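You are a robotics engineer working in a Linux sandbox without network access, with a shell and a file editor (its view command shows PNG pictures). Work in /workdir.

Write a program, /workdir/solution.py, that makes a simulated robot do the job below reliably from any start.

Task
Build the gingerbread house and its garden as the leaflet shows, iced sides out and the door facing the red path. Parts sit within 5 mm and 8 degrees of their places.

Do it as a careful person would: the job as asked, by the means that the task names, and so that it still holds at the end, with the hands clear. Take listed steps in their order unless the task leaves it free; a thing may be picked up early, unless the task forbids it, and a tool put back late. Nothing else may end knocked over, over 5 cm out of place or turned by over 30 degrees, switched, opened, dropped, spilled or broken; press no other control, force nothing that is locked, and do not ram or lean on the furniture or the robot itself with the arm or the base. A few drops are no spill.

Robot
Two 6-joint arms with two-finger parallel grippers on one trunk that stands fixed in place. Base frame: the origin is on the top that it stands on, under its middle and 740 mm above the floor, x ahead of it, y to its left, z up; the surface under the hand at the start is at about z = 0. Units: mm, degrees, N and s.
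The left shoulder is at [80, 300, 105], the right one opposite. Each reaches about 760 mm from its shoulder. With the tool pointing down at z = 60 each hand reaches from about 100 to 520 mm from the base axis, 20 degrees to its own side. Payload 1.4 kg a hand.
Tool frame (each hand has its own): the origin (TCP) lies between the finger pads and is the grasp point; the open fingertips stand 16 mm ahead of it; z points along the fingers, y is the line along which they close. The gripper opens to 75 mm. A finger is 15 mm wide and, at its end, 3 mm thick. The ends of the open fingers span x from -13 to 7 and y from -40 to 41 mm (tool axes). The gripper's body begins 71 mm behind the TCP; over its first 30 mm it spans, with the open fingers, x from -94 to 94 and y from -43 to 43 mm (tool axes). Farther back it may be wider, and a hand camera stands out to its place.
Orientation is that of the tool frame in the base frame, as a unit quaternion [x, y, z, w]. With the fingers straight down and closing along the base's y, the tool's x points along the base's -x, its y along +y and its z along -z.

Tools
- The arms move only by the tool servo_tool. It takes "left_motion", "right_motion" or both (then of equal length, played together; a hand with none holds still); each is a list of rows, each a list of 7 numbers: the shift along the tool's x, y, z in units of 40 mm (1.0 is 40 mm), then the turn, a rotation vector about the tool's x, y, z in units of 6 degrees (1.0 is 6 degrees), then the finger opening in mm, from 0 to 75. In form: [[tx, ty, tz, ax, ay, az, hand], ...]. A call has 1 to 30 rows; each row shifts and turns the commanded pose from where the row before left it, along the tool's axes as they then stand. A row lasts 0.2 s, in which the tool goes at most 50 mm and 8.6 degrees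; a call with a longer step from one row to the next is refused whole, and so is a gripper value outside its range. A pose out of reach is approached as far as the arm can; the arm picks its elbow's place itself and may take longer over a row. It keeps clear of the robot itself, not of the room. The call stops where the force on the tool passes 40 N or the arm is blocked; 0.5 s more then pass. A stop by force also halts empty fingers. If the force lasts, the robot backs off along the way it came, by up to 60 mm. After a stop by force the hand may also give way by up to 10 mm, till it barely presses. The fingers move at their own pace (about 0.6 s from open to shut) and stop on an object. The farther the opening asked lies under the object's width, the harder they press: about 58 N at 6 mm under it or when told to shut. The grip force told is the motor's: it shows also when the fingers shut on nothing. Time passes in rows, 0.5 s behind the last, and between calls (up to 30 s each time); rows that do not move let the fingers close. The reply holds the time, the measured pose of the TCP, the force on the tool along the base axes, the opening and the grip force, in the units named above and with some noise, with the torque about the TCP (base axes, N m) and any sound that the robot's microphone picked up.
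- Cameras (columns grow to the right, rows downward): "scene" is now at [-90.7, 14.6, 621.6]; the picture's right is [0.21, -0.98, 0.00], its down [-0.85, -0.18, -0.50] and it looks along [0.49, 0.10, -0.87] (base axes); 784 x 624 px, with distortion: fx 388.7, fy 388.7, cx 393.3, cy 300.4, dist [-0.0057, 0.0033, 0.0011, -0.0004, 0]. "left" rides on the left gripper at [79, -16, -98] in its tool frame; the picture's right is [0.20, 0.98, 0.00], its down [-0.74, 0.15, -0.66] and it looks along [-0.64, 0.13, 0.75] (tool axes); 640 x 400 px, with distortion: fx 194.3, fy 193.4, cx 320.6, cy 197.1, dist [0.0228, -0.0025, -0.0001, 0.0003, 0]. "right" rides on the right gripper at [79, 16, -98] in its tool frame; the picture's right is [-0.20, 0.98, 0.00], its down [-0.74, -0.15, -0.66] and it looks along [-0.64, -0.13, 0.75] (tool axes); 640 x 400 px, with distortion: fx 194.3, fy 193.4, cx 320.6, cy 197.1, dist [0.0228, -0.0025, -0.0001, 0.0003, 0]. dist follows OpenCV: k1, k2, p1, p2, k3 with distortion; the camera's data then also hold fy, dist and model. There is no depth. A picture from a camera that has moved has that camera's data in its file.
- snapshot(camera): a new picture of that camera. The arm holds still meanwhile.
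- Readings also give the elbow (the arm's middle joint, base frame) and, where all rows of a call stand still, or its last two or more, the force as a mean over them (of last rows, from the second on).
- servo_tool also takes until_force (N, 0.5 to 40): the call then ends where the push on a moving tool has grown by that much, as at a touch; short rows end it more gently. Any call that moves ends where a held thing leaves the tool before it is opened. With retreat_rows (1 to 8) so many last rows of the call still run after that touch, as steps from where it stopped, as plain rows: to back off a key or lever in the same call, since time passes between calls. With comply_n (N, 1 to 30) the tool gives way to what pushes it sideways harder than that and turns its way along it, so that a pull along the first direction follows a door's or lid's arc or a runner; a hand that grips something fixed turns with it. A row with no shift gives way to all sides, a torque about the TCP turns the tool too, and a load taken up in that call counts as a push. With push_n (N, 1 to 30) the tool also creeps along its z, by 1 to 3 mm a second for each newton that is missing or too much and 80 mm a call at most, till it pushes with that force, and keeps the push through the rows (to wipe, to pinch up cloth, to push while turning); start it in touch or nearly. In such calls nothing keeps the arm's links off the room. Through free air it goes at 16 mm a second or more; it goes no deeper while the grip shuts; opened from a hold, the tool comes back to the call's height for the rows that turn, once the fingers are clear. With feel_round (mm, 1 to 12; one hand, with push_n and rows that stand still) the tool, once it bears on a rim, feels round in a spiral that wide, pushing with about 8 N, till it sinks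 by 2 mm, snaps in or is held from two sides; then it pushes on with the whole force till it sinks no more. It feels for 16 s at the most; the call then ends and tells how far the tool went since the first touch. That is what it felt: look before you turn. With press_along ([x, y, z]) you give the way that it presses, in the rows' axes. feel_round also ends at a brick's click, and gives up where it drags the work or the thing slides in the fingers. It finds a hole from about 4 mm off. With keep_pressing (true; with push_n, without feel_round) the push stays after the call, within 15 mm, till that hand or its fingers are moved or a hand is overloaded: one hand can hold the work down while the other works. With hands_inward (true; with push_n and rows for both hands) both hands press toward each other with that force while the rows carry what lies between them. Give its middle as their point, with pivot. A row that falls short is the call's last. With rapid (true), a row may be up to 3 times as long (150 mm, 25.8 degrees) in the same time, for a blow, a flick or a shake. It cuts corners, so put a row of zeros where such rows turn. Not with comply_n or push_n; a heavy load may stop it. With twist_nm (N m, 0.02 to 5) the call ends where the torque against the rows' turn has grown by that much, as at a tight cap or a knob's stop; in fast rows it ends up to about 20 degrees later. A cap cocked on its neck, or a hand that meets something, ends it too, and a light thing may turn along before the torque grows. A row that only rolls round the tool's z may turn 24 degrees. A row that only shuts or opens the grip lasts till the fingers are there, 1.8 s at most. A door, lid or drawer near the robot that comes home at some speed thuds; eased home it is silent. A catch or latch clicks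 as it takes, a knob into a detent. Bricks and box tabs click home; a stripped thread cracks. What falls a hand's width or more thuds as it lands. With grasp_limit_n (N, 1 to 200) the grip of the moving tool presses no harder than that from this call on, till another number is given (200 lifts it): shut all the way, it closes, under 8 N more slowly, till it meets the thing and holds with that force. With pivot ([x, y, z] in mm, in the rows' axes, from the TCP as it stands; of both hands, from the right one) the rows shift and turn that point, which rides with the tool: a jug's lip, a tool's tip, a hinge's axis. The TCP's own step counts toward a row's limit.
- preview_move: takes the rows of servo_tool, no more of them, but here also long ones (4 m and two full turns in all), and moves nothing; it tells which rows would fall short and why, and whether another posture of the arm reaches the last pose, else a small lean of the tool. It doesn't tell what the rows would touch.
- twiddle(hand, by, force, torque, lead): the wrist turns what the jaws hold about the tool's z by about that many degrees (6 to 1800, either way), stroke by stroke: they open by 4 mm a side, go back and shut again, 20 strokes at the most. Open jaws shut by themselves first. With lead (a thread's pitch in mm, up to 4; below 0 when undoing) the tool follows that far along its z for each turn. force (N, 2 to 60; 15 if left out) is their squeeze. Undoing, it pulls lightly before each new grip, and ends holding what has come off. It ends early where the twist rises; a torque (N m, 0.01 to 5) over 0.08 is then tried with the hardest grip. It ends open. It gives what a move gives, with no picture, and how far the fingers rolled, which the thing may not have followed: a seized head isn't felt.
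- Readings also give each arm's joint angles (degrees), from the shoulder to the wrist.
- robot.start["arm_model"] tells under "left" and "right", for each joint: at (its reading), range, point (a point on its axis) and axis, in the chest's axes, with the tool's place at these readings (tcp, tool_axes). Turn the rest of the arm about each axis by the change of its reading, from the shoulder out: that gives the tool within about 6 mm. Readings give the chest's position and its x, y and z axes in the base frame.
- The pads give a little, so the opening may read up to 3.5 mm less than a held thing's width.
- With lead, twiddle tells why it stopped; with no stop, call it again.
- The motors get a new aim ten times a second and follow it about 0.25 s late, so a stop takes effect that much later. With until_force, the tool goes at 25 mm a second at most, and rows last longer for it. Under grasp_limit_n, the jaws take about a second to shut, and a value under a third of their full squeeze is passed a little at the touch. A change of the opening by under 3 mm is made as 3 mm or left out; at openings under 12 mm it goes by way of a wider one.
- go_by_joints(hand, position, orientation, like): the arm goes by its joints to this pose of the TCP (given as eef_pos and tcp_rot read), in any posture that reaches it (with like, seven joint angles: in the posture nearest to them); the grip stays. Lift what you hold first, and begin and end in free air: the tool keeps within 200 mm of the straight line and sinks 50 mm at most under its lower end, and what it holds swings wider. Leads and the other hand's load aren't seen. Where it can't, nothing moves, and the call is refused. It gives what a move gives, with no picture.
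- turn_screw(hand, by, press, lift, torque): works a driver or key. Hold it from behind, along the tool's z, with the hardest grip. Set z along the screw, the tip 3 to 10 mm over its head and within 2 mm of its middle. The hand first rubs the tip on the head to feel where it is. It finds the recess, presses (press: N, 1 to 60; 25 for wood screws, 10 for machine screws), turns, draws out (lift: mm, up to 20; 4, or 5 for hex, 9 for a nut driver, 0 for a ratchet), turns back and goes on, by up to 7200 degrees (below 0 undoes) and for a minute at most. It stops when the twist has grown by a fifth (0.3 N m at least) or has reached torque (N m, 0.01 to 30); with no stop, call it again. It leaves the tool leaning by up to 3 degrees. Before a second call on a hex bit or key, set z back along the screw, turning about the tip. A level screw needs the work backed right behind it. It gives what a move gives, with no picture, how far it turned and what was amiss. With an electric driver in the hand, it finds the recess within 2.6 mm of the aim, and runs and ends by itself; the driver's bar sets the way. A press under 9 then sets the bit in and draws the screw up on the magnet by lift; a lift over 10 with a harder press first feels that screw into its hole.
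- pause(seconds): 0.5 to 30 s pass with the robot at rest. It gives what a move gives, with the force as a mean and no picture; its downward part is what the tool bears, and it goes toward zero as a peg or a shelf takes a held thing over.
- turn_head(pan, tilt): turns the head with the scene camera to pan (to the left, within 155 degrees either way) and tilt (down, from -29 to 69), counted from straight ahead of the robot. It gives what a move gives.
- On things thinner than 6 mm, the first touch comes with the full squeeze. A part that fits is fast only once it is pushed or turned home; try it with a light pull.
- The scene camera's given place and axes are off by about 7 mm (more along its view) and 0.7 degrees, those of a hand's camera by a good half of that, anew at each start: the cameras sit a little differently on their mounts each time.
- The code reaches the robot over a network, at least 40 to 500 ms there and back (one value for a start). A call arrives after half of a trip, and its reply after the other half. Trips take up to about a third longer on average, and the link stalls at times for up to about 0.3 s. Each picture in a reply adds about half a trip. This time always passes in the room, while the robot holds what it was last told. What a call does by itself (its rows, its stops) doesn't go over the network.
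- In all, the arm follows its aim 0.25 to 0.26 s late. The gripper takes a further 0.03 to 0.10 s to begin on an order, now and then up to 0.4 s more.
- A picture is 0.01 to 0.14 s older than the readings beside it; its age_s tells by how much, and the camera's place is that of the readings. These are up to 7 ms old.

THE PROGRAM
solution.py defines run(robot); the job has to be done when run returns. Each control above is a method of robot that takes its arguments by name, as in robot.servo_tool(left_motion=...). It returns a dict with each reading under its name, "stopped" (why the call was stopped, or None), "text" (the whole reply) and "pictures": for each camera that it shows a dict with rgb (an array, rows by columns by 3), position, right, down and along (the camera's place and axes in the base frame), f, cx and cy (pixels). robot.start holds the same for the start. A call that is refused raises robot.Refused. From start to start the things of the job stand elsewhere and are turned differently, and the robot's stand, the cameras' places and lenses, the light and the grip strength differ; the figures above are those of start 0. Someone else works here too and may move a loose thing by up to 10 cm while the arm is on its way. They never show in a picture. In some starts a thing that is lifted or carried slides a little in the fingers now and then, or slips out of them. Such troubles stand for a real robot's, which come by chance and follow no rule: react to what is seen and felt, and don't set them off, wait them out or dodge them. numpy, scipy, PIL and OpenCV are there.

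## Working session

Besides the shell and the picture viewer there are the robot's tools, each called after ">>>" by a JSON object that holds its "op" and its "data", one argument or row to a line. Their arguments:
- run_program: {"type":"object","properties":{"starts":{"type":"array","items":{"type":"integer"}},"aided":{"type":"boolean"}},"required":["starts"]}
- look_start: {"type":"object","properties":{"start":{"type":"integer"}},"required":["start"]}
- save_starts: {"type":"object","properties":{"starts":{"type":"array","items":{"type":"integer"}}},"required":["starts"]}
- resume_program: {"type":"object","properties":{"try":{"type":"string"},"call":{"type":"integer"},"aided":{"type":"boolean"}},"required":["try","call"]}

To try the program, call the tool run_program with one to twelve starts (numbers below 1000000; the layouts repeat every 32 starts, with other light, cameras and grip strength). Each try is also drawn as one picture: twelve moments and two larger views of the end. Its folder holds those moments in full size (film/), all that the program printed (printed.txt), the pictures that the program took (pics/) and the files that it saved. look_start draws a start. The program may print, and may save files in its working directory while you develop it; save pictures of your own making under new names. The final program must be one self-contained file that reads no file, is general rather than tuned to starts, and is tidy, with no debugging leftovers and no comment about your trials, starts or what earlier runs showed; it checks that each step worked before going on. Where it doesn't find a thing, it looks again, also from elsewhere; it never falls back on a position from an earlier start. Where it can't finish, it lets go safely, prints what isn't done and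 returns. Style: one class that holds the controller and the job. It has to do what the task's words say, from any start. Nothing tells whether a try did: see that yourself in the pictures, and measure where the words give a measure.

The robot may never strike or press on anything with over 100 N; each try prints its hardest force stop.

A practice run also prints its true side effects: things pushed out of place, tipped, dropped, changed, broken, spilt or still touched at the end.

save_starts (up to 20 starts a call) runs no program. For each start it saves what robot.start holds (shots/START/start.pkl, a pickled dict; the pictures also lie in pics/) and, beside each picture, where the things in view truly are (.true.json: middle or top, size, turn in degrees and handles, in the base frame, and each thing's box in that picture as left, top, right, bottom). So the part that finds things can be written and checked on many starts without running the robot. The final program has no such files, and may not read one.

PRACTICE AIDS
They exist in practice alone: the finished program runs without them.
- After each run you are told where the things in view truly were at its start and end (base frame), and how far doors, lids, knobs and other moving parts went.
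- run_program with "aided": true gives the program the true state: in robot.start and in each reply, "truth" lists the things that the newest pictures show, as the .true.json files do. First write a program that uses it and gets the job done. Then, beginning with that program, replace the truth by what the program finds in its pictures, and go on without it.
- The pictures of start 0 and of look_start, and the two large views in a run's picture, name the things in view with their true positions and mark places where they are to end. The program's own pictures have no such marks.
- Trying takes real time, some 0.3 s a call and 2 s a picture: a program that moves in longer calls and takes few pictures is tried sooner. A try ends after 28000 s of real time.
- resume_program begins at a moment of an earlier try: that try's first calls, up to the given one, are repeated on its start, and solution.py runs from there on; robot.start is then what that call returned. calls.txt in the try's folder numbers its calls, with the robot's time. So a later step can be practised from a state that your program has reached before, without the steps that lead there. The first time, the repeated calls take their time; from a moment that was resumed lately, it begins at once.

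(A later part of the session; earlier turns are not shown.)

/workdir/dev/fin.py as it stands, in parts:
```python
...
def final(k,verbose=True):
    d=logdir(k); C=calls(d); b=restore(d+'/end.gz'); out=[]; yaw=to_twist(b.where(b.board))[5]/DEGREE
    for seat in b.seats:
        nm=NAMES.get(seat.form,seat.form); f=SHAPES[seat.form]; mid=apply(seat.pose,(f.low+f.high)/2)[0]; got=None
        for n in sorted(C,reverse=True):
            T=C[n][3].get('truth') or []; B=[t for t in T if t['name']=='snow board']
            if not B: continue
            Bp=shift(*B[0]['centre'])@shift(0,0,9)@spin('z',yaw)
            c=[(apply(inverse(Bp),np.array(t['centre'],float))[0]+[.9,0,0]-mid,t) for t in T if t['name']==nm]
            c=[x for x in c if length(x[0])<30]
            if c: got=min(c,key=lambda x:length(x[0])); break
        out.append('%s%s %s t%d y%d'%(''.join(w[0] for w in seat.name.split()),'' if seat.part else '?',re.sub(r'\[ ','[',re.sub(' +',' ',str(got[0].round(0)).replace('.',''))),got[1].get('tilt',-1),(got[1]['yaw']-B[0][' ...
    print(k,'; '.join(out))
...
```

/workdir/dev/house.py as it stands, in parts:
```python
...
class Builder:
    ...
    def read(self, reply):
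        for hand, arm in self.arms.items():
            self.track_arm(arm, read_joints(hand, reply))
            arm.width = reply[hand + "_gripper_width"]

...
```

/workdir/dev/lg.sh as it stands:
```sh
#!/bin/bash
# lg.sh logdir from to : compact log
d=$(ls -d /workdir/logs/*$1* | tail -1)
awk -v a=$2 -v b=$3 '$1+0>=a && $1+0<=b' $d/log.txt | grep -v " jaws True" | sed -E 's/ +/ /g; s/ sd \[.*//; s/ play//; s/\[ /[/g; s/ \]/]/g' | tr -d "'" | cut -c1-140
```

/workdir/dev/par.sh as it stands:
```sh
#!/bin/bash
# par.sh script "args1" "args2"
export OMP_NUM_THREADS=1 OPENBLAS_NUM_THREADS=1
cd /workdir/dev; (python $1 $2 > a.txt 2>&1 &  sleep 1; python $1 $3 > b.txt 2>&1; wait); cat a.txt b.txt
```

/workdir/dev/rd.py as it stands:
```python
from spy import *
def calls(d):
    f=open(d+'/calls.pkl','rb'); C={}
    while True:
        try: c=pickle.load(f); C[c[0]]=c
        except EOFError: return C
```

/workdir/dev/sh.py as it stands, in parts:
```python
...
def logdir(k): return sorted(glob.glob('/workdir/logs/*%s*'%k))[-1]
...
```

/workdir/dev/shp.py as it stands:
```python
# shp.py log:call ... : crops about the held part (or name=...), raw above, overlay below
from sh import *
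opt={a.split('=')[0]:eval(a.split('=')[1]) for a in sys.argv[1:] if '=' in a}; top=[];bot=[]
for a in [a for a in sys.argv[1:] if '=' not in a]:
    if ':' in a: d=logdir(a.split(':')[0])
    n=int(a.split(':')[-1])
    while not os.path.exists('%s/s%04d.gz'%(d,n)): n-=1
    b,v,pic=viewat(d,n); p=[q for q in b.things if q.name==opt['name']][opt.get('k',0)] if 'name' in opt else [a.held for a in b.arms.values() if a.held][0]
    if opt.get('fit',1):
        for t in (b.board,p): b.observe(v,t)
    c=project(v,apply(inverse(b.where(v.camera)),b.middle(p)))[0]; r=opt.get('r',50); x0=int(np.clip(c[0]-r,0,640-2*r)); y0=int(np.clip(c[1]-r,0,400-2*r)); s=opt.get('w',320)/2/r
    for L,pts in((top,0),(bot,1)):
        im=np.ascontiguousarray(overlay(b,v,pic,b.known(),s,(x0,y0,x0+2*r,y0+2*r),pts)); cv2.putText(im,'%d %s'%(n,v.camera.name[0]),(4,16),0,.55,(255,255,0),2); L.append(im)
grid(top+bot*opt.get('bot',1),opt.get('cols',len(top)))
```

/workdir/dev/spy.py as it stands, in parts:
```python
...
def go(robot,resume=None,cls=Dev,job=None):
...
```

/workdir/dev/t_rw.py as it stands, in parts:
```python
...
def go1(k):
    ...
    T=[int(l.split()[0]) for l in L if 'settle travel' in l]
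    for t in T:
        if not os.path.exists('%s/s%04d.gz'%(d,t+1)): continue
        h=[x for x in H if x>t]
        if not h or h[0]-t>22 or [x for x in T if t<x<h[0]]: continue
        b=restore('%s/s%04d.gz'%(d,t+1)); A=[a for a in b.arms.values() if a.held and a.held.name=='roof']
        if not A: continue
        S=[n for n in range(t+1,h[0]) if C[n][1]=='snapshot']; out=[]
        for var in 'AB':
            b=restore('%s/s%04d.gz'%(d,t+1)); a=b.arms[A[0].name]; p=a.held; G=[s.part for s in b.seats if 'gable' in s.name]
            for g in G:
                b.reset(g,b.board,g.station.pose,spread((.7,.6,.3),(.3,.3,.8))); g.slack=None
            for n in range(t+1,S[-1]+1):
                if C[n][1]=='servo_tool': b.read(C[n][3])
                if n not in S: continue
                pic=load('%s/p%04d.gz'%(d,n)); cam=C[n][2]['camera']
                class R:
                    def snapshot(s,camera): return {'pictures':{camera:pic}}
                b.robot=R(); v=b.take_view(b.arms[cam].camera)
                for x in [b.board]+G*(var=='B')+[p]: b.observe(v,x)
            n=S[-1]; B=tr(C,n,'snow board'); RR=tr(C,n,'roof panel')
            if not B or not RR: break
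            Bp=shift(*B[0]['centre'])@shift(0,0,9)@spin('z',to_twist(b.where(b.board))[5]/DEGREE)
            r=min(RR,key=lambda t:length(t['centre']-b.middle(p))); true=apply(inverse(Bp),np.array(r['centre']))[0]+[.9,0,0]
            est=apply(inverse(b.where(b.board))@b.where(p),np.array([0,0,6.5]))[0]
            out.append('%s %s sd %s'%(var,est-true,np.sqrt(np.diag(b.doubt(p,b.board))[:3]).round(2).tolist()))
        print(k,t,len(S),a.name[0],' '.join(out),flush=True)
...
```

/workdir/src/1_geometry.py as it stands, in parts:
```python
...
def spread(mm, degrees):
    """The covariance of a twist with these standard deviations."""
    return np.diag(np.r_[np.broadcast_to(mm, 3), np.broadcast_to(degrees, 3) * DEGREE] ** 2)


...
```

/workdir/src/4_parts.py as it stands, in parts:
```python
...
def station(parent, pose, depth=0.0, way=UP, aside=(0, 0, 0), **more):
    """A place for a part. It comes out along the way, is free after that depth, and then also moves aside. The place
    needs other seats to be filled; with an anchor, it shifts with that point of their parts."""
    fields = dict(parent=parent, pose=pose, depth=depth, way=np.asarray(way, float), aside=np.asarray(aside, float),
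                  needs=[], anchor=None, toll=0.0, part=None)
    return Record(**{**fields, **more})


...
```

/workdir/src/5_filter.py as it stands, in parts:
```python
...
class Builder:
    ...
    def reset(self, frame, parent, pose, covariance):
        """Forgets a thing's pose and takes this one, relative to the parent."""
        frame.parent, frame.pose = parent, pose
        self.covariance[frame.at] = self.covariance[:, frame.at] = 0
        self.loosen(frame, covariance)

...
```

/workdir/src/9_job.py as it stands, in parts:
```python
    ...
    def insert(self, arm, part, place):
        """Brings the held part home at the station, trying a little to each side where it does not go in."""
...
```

```bash
cd /workdir/dev; ./lg.sh 7712 672 687 | cut -c1-120; python - <<'E'
from sh import *
d=logdir('7712'); C=calls(d)
for n in range(672,688):
    T=C[n][3].get('truth') or []
    print(n,C[n][1],[(t['name'][:5],t['centre'],t['yaw']) for t in T if t['name'] in('snow board',) or t['name']=='roof panel' and t['centre'][2]>80])
E
python shp.py 7712:673 7712:677 7712:679 7712:685 r=140 w=400 bot=1 fit=1 >/dev/null
```

```text
 672 settle travel left 36 at [385.6 -168.7 136.9] lag [-3.5 2.1 -2.9] F [-0.8 0.5 -1.4] w 19.9 
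 673 see left board True [n119 q0.86 e55 b-0,0, n118 q0.87 e55 b-0,0] d [0.9 0.8 -0.2 0.2 -0.1 0.1]
 673 see left back gable True [n31 q0.81 e11 b1,0, n46 q0.68 e12 b-1,-0] d [0.9 -1.4 0.5 0.1 0.1 -0.]
 673 see left front gable True [n25 q0.80 e9 b-0,-0, n23 q0.84 e9 b0,0] d [0.4 0.3 -0.1 -0. 0. -0.1]
 673 see left roof True [n303 q0.79 e115 b-0,0,0, n302 q0.79 e116 b-0,0,0] d [-0. 0. -0. -0. 0.1 0.]
 675 travel reaches right 10 at [342.8 -267.6 173.4] lag [1.3 -4.5 0.1] F [2.8 -2.2 2.5] w 31.9 
 676 see right board True [n201 q0.79 e78 b-0,-0, n201 q0.82 e84 b-0,-0] d [-1.2 2.2 -0.2 0.2 0.1 0.3]
 676 see right back gable True [n60 q0.83 e25 b-1,0, n62 q0.85 e28 b-1,0] d [-0. -0. 0.1 0.1 -0.2 -0.1]
 676 see right front gable True [n364 q0.62 e71 b-1,0, n364 q0.62 e73 b-1,-0] d [-0.1 0.4 0.3 -0.2 -0.1 0.]
 676 see right roof True [n62 q0.72 e19 b0,-0,0, n60 q0.75 e21 b0,-0,0] d [0.4 -0.6 0.6 0.2 0.3 -0.]
 677 second_opinion insert right 10 at [211.8 -473.3 219.] lag [1.9 2.7 -2.] F [-1. 2.2 -4.4] w 31.9 
 678 see left board True [n117 q0.87 e54 b-0,-0, n117 q0.87 e54 b-0,-0] d [-0.1 -0. -0.2 0.1 -0. 0.]
 678 see left back gable True [n31 q0.75 e10 b1,0, n33 q0.70 e10 b-0,-0] d [0.1 -0.1 -0. 0.1 0. 0.]
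 678 see left front gable True [n25 q0.79 e9 b-0,-0, n24 q0.79 e8 b0,0] d [0. -0. 0. -0. 0. 0.]
 678 see left roof True [n303 q0.79 e116 b-0,-0,0, n301 q0.79 e115 b-0,0,0] d [-0.2 0.3 -0.1 -0. 0. -0.]
 679 settle glide left 11 at [387.6 -181.4 128.7] lag [-0.9 0.1 -0.6] F [-0.8 1. -0.3] w 19.9 
 680 see left board True [n124 q0.86 e57 b-0,-0, n124 q0.86 e57 b-0,0] d [-0.8 -0.5 0.1 0.1 -0.1 -0.1]
 680 see left back gable True [n35 q0.83 e14 b1,0, n32 q0.87 e15 b1,0] d [0. -0.1 0. -0.1 -0. -0.]
 680 see left front gable True [n35 q0.65 e7 b-0,-0, n35 q0.66 e7 b0,0] d [0. -0. 0.1 -0. 0. 0.]
 680 see left roof True [n303 q0.80 e121 b-1,-0,0, n301 q0.80 e119 b-0,0,0] d [0. 0. -0. -0. -0. -0.]
 681 settle glide left 9 at [386.8 -181. 126.7] lag [-1.7 0.7 -2.6] F [0.4 -0.5 -0.9] w 19.9 
 682 see left board True [n119 q0.86 e55 b-0,-0, n119 q0.86 e55 b-0,-0] d [-0.2 -0.1 -0.1 0. -0. -0.]
 682 see left back gable True [n41 q0.62 e8 b0,-0, n45 q0.83 e18 b1,0] d [2.3 -4.2 -1.8 0. 2.5 4.9]
 682 see left front gable True [n34 q0.68 e7 b-0,-0, n34 q0.66 e7 b0,0] d [0.1 -0. 0.1 -0. 0. -0.]
 682 see left roof True [n300 q0.81 e123 b-0,-0,0, n301 q0.81 e122 b-0,0,0] d [0. 0. -0. -0. 0. -0.]
 683 settle glide left 9 at [390.7 -179.7 129.2] lag [-0.3 -0.8 -0.1] F [3.7 -3.7 1.4] w 19.9 
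 684 see left board True [n122 q0.85 e55 b0,0, n121 q0.85 e55 b-0,0] d [-0. 0.4 -0. 0.1 -0. -0.]
 684 see left back gable True [n41 q0.73 e12 b2,0, n39 q0.85 e17 b1,0] d [3.4 0.7 -0.4 -0.3 2.2 -0.9]
 684 see left front gable True [n34 q0.64 e6 b-0,-0, n33 q0.65 e6 b0,0] d [0.1 -0.1 0.1 -0. 0. 0.]
 684 see left roof True [n300 q0.80 e120 b-0,0,0, n300 q0.80 e120 b-0,0,0] d [0. 0. 0. -0. -0. 0.]
 685 settle glide left 9 at [389.8 -175.7 126.9] lag [-0.8 -0.1 -2.4] F [-0.2 -0.4 -1.4] w 19.8 
 686 settle glide left 15 at [392.3 -182. 127.2] lag [3. 2.5 6.9] F [-3. 3.9 -1.1] w 19.8 
 686 height [9.5 10.6] of 11 [-3. -2.8 10.1 -0.5 0.3 -0.1]
 687 settle glide left 12 at [391. -173.8 126.4] lag [0.3 1.7 -2.8] F [-1.3 1. -2.] w 19.8 
672 servo_tool [('snow ', [356.0, -233.0, 9.0], -97.0), ('roof ', [387.0, -172.0, 126.0], 84.0)]
673 snapshot [('snow ', [356.0, -233.0, 9.0], -97.0), ('roof ', [387.0, -172.0, 126.0], 84.0)]
674 preview_move [('snow ', [356.0, -233.0, 9.0], -97.0), ('roof ', [387.0, -172.0, 126.0], 84.0)]
675 servo_tool [('snow ', [356.0, -233.0, 9.0], -97.0), ('roof ', [387.0, -172.0, 126.0], 84.0)]
676 snapshot [('snow ', [356.0, -233.0, 9.0], -97.0), ('roof ', [387.0, -172.0, 126.0], 84.0)]
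677 servo_tool [('snow ', [356.0, -233.0, 9.0], -97.0), ('roof ', [387.0, -172.0, 126.0], 84.0)]
678 snapshot [('snow ', [356.0, -233.0, 9.0], -97.0), ('roof ', [387.0, -172.0, 126.0], 84.0)]
679 servo_tool [('snow ', [356.0, -233.0, 9.0], -97.0), ('roof ', [391.0, -184.0, 119.0], 83.0)]
680 snapshot [('snow ', [356.0, -233.0, 9.0], -97.0), ('roof ', [391.0, -184.0, 119.0], 83.0)]
681 servo_tool [('snow ', [356.0, -233.0, 9.0], -97.0), ('roof ', [390.0, -184.0, 117.0], 84.0)]
682 snapshot [('snow ', [356.0, -233.0, 9.0], -97.0), ('roof ', [390.0, -184.0, 117.0], 84.0)]
683 servo_tool [('snow ', [356.0, -233.0, 9.0], -97.0), ('roof ', [393.0, -183.0, 119.0], 83.0)]
684 snapshot [('snow ', [356.0, -233.0, 9.0], -97.0), ('roof ', [393.0, -183.0, 119.0], 83.0)]
685 servo_tool [('snow ', [356.0, -233.0, 9.0], -97.0), ('roof ', [395.0, -179.0, 111.0], 83.0)]
686 servo_tool [('snow ', [356.0, -233.0, 9.0], -97.0), ('roof ', [400.0, -184.0, 112.0], 83.0)]
687 servo_tool [('snow ', [356.0, -233.0, 9.0], -97.0), ('roof ', [397.0, -176.0, 111.0], 83.0)]
```

View /tmp/v.png

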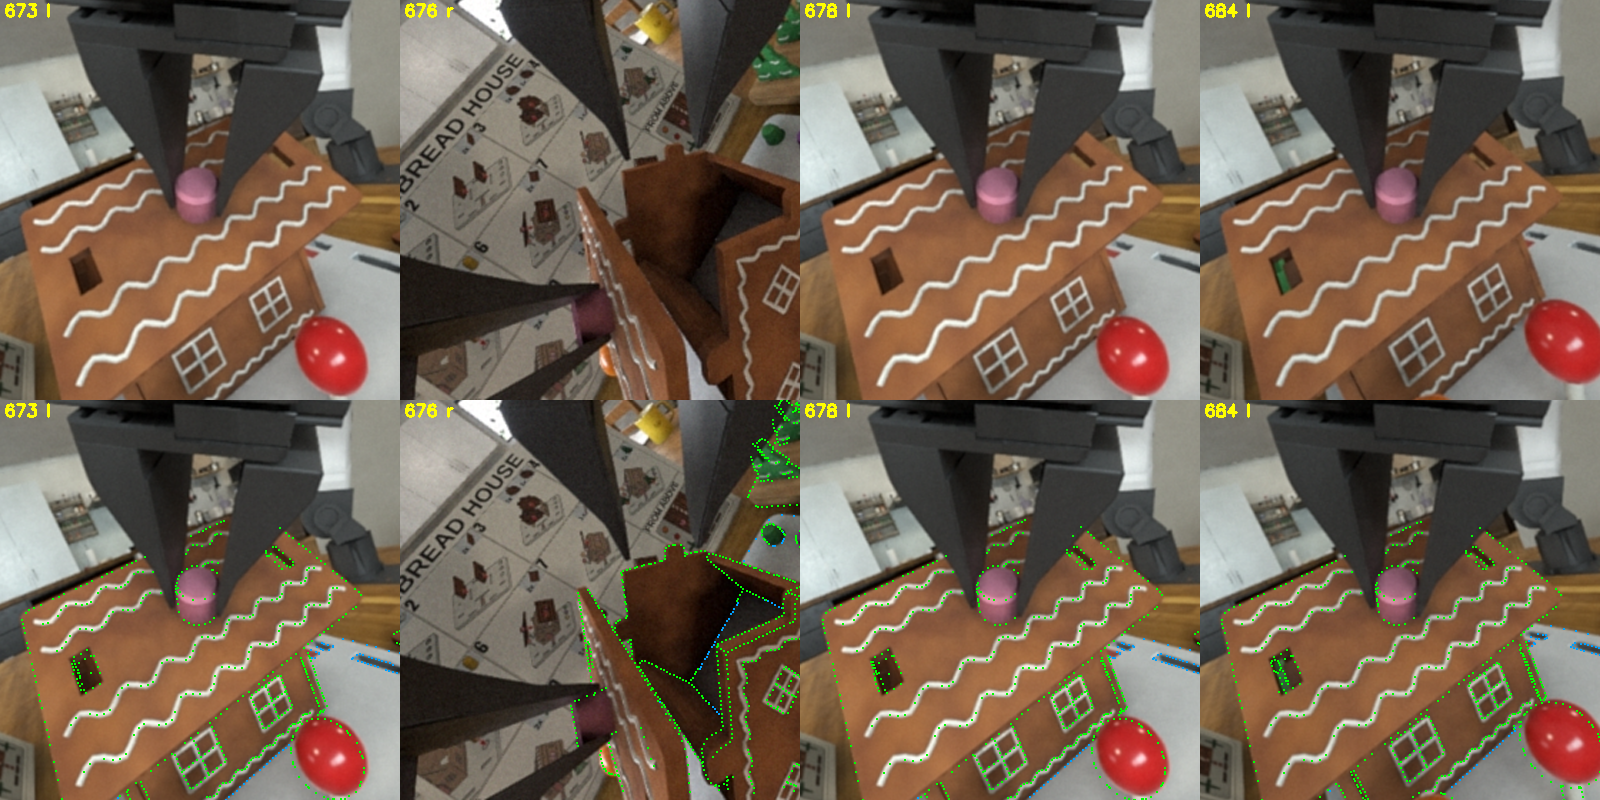

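```bash
cd /workdir/dev; sed -i "s/spin('z',to_twist(b.where(b.board))\[5\]\/DEGREE)/spin('z',B[0]['yaw']+90)/" t_rw.py roofpress.py lolchk.py; sed -i "s/spin('z',yaw)/spin('z',B[0]['yaw']+90)/" fin.py; sed -i "s/for var in 'AB'/for var in 'AC'/; s/G\*(var=='B')/W*(var=='C')/; s/            for g in G:/            W=[s.part for s in b.seats[:4]]\n            for g in W: g.slack=None\n            for g in G:/; s/out.append('%s %s sd %s'%(var,est-true,/out.append('%s %s yaw %.1f/%d sd %s'%(var,est-true,to_twist(b.where(b.board))[5]\/DEGREE,B[0]['yaw']+90,/" t_rw.py; python fin.py 7712; timeout 560 ./par.sh t_rw.py "7712 7717 7732 7721" "7697" | sed -E 's/ sd \[[^]]*\]//g'
```

```text
7712 lw [0 0 0] t0 y0; rw [-0 -0 0] t0 y0; bg [-0 -0 0] t0 y0; fg [-1 0 0] t2 y0; ol [-4 0 -1] t7 y23; rl [-4 2 -1] t8 y-27; gg [-1 0 -0] t0 y-20; pg [-1 -1 -0] t0 y43; yg [-1 -1 -0] t0 y22; lrp [0 1 -0] t45 y0; rrp [1 -1 -0] t45 y0; cs [-0 -1 -2] t0 y0; llth [-2 -2 -1] t0 y1; rlth [-1 -1 -1] t0 y0; luth [-2 -1 0] t0 y1; ruth [-1 -1 0] t0 y1; lf [1 -1 -1] t0 y0; rf [1 0 -1] t0 y0; gm [0 -1 -0] t0 y0
7712 672 6 l A [1.5 0.8 0.9] B [1.4 0.9 0.9]
7712 772 6 l A [2.  0.8 1.1] B [1.6 0.6 0.9]
7712 819 6 r A [-0.1 -1.   0.3] B [-0.1 -0.9  0.3]
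7717 824 6 l A [ 0.  -0.2  0.1] B [ 0.1 -0.2  0. ]
7717 870 5 r A [ 1.  -0.7 -0.1] B [ 0.9 -0.5 -0.1]
7732 506 6 l A [-0.   0.2  0.3] B [0.2 0.5 0.2]
7732 669 5 l A [-1.7  0.6  0.7] B [-1.2  1.   1.5]
7732 824 6 l A [-0.9  1.   1.3] B [-0.8  1.   1.2]
7732 966 6 l A [ 0.2 -0.3 -0.3] B [ 0.1 -0.2 -0.1]
7732 1012 6 r A [ 0.8 -1.2  0.2] B [ 0.8 -1.3  0.2]
7721 617 5 l A [ 1.3 -1.4 -0.3] B [ 1.1 -1.4 -0.2]
7697 677 6 l A [-0.2  0.2  1.9] B [-0.   0.1  0.6]
7697 829 6 l A [ 0.5  0.4 -1.2] B [ 0.5  0.6 -1. ]
7697 982 6 l A [ 0.9 -0.5 -0.3] B [ 0.9 -0.4 -0.3]
7697 1130 6 l A [ 1.1 -0.4 -0.9] B [ 1.  -0.2 -0.7]
7697 1278 5 l A [-0.1 -1.   0.3] B [-0.2 -0.6 -0. ]
7697 1397 5 l A [ 0.2 -0.5  0.4] B [ 0.7 -0.   1. ]
7697 1546 6 l A [ 1.7  0.8 -0.5] B [ 1.7  0.8 -0.5]
7697 1813 6 l A [ 2.   1.4 -0.6] B [ 1.7  1.2 -0.2]
7697 1964 6 l A [ 1.   0.2 -0.1] B [0.6 0.1 0.3]
7697 2097 6 l A [ 1.  -1.  -0.1] B [ 1.  -0.9 -0.1]sed: -e expression #1, char 272: unknown option to 's'
```

```bash
cd /workdir/dev; python - <<'E'
s=open('t_rw.py').read()
s=s.replace("for var in 'AB'","for var in 'AC'").replace("G*(var=='B')","W*(var=='C')")
s=s.replace("""            for g in G:
                b.reset(g,b.board,g.station.pose,spread((.7,.6,.3),(.3,.3,.8))); g.slack=None
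""","""            W=[s.part for s in b.seats[:4]]
            for g in W: g.slack=None
""")
open('t_rw.py','w').write(s)
E
timeout 560 ./par.sh t_rw.py "7712 7717 7732 7721" "7697" | sed -E 's/ sd \[[^]]*\]//g'
```

```text
7712 672 6 l A [1.5 0.8 0.9] C [1.2 0.9 0.9]
7712 772 6 l A [2.  0.8 1. ] C [1.4 0.4 0.8]
7712 819 6 r A [-0.1 -1.   0.3] C [ 0.3 -0.9  0.1]
7717 824 6 l A [ 0.1 -0.2  0. ] C [ 0.3 -0.3  0.1]
7717 870 5 r A [ 1.  -0.7 -0.1] C [ 0.7 -0.5  0.1]
7732 506 6 l A [0.  0.2 0.3] C [0.3 0.5 0.3]
7732 669 5 l A [-1.8  0.6  0.7] C [-1.9  1.1  1. ]
7732 824 6 l A [-0.9  1.   1.3] C [-1.3  0.6  1.5]
7732 966 6 l A [ 0.1 -0.3 -0.3] C [-0.2 -0.4 -0.3]
7732 1012 6 r A [ 0.8 -1.2  0.2] C [ 0.4 -1.3  0.5]
7721 617 5 l A [ 1.3 -1.4 -0.3] C [ 1.4 -1.4  0.1]
7697 677 6 l A [-0.2  0.2  1.9] C [ 0.6 -0.1  0.7]
7697 829 6 l A [ 0.5  0.3 -1.2] C [ 0.9  0.9 -0. ]
7697 982 6 l A [ 0.9 -0.6 -0.4] C [ 1.  -0.2  0.3]
7697 1130 6 l A [ 1.1 -0.4 -1. ] C [ 1.1  0.  -0.6]
7697 1278 5 l A [-0.1 -1.4  0.1] C [-0.3 -1.   0. ]
7697 1397 5 l A [ 0.2 -0.4  0.5] C [ 0.3 -0.6  0.4]
7697 1546 6 l A [ 1.7  0.8 -0.4] C [ 1.7  0.8 -0.5]
7697 1813 6 l A [ 2.   1.4 -0.6] C [ 1.8  1.4 -0.4]
7697 1964 6 l A [0.9 0.3 0.3] C [1.  0.1 0.9]
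7697 2097 6 l A [ 1.  -1.  -0.1] C [ 0.8 -0.8 -0.1]
```

```bash
cd /workdir; ls; ls dev src logs; wc -l src/*.py dev/house.py; cat solution.py
```

```text
dev
logs
pics
runs
shots
solution.py
src
src_019
start0
dev:
__pycache__
a.txt
a_.py
armba.py
armfit.py
b.txt
ba_board.py
board_views.pkl
bv_4872.pkl
bv_4886.pkl
bv_4892.pkl
bv_4896.pkl
cal2.py
cal_lolly.py
coll.py
e1.py
ed.py
ev.sh
ext.py
fin.py
fitjaw.py
flat.pkl
flat2.pkl
house.py
layouts.pkl
lg.sh
lib.py
lolchk.py
mk.py
mos.py
o2.py
ortho.py
par.sh
probe_d.py
probe_sc.py
pv_4872.pkl
pv_4886.pkl
pv_4892.pkl
pv_4896.pkl
rd.py
resid.pkl
resid.py
roofchk.py
roofpress.py
sc.pkl
sc.py
scale.py
scfit.py
seatstat.py
sh.py
shp.py
spy.py
starts.pkl
t1.py
t2.py
t3.py
t4.py
t5.py
t6.py
t7.py
t8.py
t_rw.py
t_sc.py
t_sc2.py
t_sc3.py
t_sc4.py
tri.py
viz.py
why.py

logs:
30140446_3673
30142556_3835
30143047_3934
30143048_3942
30143048_3946
30143048_3954
30143427_4196
30171506_4872
30171507_4886
30171507_4892
30171507_4896
30222706_7697
30222706_7712
30222706_7717
30222706_7721
30222720_7732
30222721_7741
31002932_8724
31002932_8728

src:
1_geometry.py
2_shapes.py
3_vision.py
4_parts.py
5_filter.py
6_find.py
7_motion.py
8_plan.py
9_job.py
   242 src/1_geometry.py
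   293 src/2_shapes.py
   230 src/3_vision.py
   141 src/4_parts.py
   280 src/5_filter.py
   237 src/6_find.py
   191 src/7_motion.py
   129 src/8_plan.py
   399 src/9_job.py
  2142 dev/house.py
  4284 total
import sys; sys.path.insert(0,'/workdir/dev')
from probe_d import *
def run(robot): go(robot,job=job)
```

```bash
cd /workdir; cat > solution.py <<'E'
import sys; sys.path.insert(0,'/workdir/dev')
from spy import *
def run(robot): go(robot)
E
cd dev; python mk.py; cat spy.py; wc -l ../src/*.py; wc -c ../src/*.py; cat mk.py
```

```text
"""Dev wrapper: logs calls, pictures and filter states."""
import os, sys, time, pickle, io, json, traceback, gzip
sys.path.insert(0,'/workdir/dev')
import house
from house import *
np.set_printoptions(precision=1,suppress=True,linewidth=200)
SHARED={}
for n,s in SHAPES.items(): SHARED['S'+n]=s
for n,k in KINDS.items(): SHARED['K'+n]=k
IDS={id(v):k for k,v in SHARED.items()}
class P(pickle.Pickler):
    def persistent_id(s,o): return IDS.get(id(o))
class U(pickle.Unpickler):
    def persistent_load(s,k): return SHARED[k]
def dump(o,path):
    with gzip.open(path,'wb',compresslevel=1) as f: P(f).dump(o)
def load(path):
    with gzip.open(path,'rb') as f: return U(f).load()
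def state(b): return {k:v for k,v in vars(b).items() if k not in('robot','dir','log')}
def restore(path,cls=Builder):
    b=cls.__new__(cls); vars(b).update(load(path))
    for a in b.arms.values():
        if not hasattr(a,'span'): a.span=a.held and {'roof':22,'lollipop':25,'gumdrop':18}.get(a.held.name.split()[-1],6)
    for a in b.arms.values(): vars(a).setdefault('witness',False)
    for x in b.seats+b.slots+[p.station for p in b.parts if p.station]:
        if hasattr(x,'anchors'):
            x.needs=[a for a,_ in x.anchors]; x.anchor=np.array(x.anchors[0][1],float) if x.anchors and x.form!='roof' else None; x.tries=14; del x.anchors
    for p in b.parts:
        vars(p).setdefault('berth',0.); vars(p).setdefault('ghost',False); vars(p).setdefault('spare',16.)
    return b
class Abort(Exception): pass
class Spy:
    limit=2000
    def __init__(s,robot,d): s.r=robot; s.n=0; s.d=d; s.start=robot.start; s.Refused=robot.Refused; s.t=robot.start.get('t',0); s.truth=None; s.f=open(d+'/calls.pkl','wb'); s.last=None
    def __getattr__(s,name):
        f=getattr(s.r,name)
        def call(**k):
            r=f(**k); s.n+=1; s.t=r.get('t',s.t); s.truth=r.get('truth') or s.truth
            if name not in('snapshot','preview_move'): s.last=r
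            if s.n>s.limit: raise Abort()
            pickle.dump((s.n,name,k,{a:v for a,v in r.items() if a not in('pictures',)}),s.f); s.f.flush()
            if name=='snapshot': dump(r['pictures'][k['camera']],'%s/p%04d.gz'%(s.d,s.n))
            if 'sound' in r.get('text','') or 'thud' in r.get('text','') or 'crack' in r.get('text',''): print(s.n,'TEXT',[l for l in r['text'].split('\n') if 'sound' in l or 'thud' in l or 'crack' in l])
            return r
        return call
def tw(T):
    t=to_twist(T); return np.r_[t[:3],t[3:]/DEGREE]
class Dev(Builder):
    def say(s,*a):
        line=' '.join(map(str,('%d t%.0f'%(s.robot.n,s.robot.t),)+a)); s.log.write(line+'\n'); s.log.flush()
    def note(s,*a):
        s.log.write(' '.join(map(str,('   %d'%s.robot.n,)+a))+'\n'); s.log.flush()
    def take_view(s,camera):
        dump(state(s),'%s/s%04d.gz'%(s.dir,s.robot.n+1)); return super().take_view(camera)
    def observe(s,view,thing):
        a=s.where(thing); c=s.where(view.camera); s._q=[]; r=super().observe(view,thing)
        d=tw(inverse(inverse(c)@a)@inverse(s.where(view.camera))@s.where(thing))
        s.note('see',view.camera.name,thing.name,r,s._q,'d',d,'sd',np.sqrt(np.diag(s.doubt(thing,view.camera)))/np.r_[1,1,1,[DEGREE]*3]); return r
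    def fit(s,view,thing,slack=0.0):
        r=super().fit(view,thing,slack)
        if r and hasattr(s,'_q') and len(s._q)<3: s._q.append('n%d q%.2f e%.0f b%s'%(len(r.edges),r.quality,r.evidence,','.join('%.0f'%x for x in r.faults)))
        return r
    def play(s,arm,path,**k):
        try: return super().play(arm,path,**k)
        finally:
            r=s.robot.last; e=tool_pose(arm.side,arm.joints)[:3,3]-tool_pose(arm.side,arm.command)[:3,3]
            s.note('play',sys._getframe(1).f_code.co_name,sys._getframe(2).f_code.co_name,arm.name,len(path),'at',s.where(arm)[:3,3],'lag',e,'F',np.array(r[arm.name+'_force']),'w',arm.width,r['stopped'] or '')
    def plan(s,part,seat,*a,**k):
        t=time.time(); r=super().plan(part,seat,*a,**k); s.say('plan',part.name,r.arm.name,'cost %.1f spare %d'%(r.cost,r.spare),'%.1fs'%(time.time()-t)); return r
    def move_part(s,part,*a,**k):
        dump(state(s),'%s/m%04d.gz'%(s.dir,s.robot.n)); s.say('MOVE',part.name,s.middle(part))
        return super().move_part(part,*a,**k)
    most=10
    def note_setback(s,part,e):
        s.say('TROUBLE',e); s.most-=1; part.setbacks+=1; part.berth+=7*isinstance(e,Hemmed)
        if s.most<0: raise Abort()
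    def permitted(s,arm,path):
        r=super().permitted(arm,path)
        if not r: s.say('HEMMED',arm.name,'%.0f'%s.self_gap(arm,path).min())
        return r
    def has_gone(s,v,p):
        r=super().has_gone(v,p)
        if r: s.say('gone',p.name,s.middle(p))
        return r
    def scan(s,v,t,*a,**k):
        r=super().scan(v,t,*a,**k)
        if r: s.note('found',t.name,v.camera.name,s.middle(t))
        return r
    def heights_over(s,part,place):
        h=super().heights_over(part,place)
        s.note('height',h,'of %.0f'%place.depth,tw(inverse(s.at_station(place))@s.where(part))); return h
    def check_house(s):
        s.say('CHECK'); dump(state(s),'%s/m%04d.gz'%(s.dir,s.robot.n)); super().check_house()
    def release(s,arm,part,place):
        s.note('release',part.name,getattr(place,'name','table'),'err',tw(inverse(s.at_station(place))@s.where(part))); super().release(arm,part,place)
        s.say('PUT',part.name,'>',getattr(place,'name','table'),tw(inverse(s.at_station(place))@s.where(part)))
def go(robot,resume=None,cls=Dev,job=None):
    d='/workdir/logs/%s_%d'%(time.strftime('%d%H%M%S'),os.getpid()); os.makedirs(d); print('LOG',d); t0=time.time()
    spy=Spy(robot,d)
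    if resume: b=restore(resume,cls); b.robot=spy; spy.n=int(resume[-7:-3])
    else: b=cls(spy)
    b.dir=d; b.log=open(d+'/log.txt','w')
    try: (job or (lambda b: b.run()))(b)
    except Exception: print(traceback.format_exc()[-300:]); b.log.write(traceback.format_exc())
    print('EMPTY',[x.name for x in b.seats if not x.part],'real %.0f'%(time.time()-t0))
    dump(state(b),d+'/end.gz'); b.say('END real %.0f cpu %.0f'%(time.time()-t0,time.process_time()))
   242 ../src/1_geometry.py
   293 ../src/2_shapes.py
   230 ../src/3_vision.py
   141 ../src/4_parts.py
   280 ../src/5_filter.py
   237 ../src/6_find.py
   191 ../src/7_motion.py
   129 ../src/8_plan.py
   399 ../src/9_job.py
  2142 total
 10143 ../src/1_geometry.py
 15801 ../src/2_shapes.py
 12472 ../src/3_vision.py
  8186 ../src/4_parts.py
 14165 ../src/5_filter.py
 13374 ../src/6_find.py
 11451 ../src/7_motion.py
  8176 ../src/8_plan.py
 19721 ../src/9_job.py
113489 total
import glob
def build(skip=()):
    s=''.join(open(f).read() for f in sorted(glob.glob('/workdir/src/[0-9]*.py')) if not any(k in f for k in skip))
    open('/workdir/dev/house.py','w').write(s)
if __name__=='__main__': build()
```

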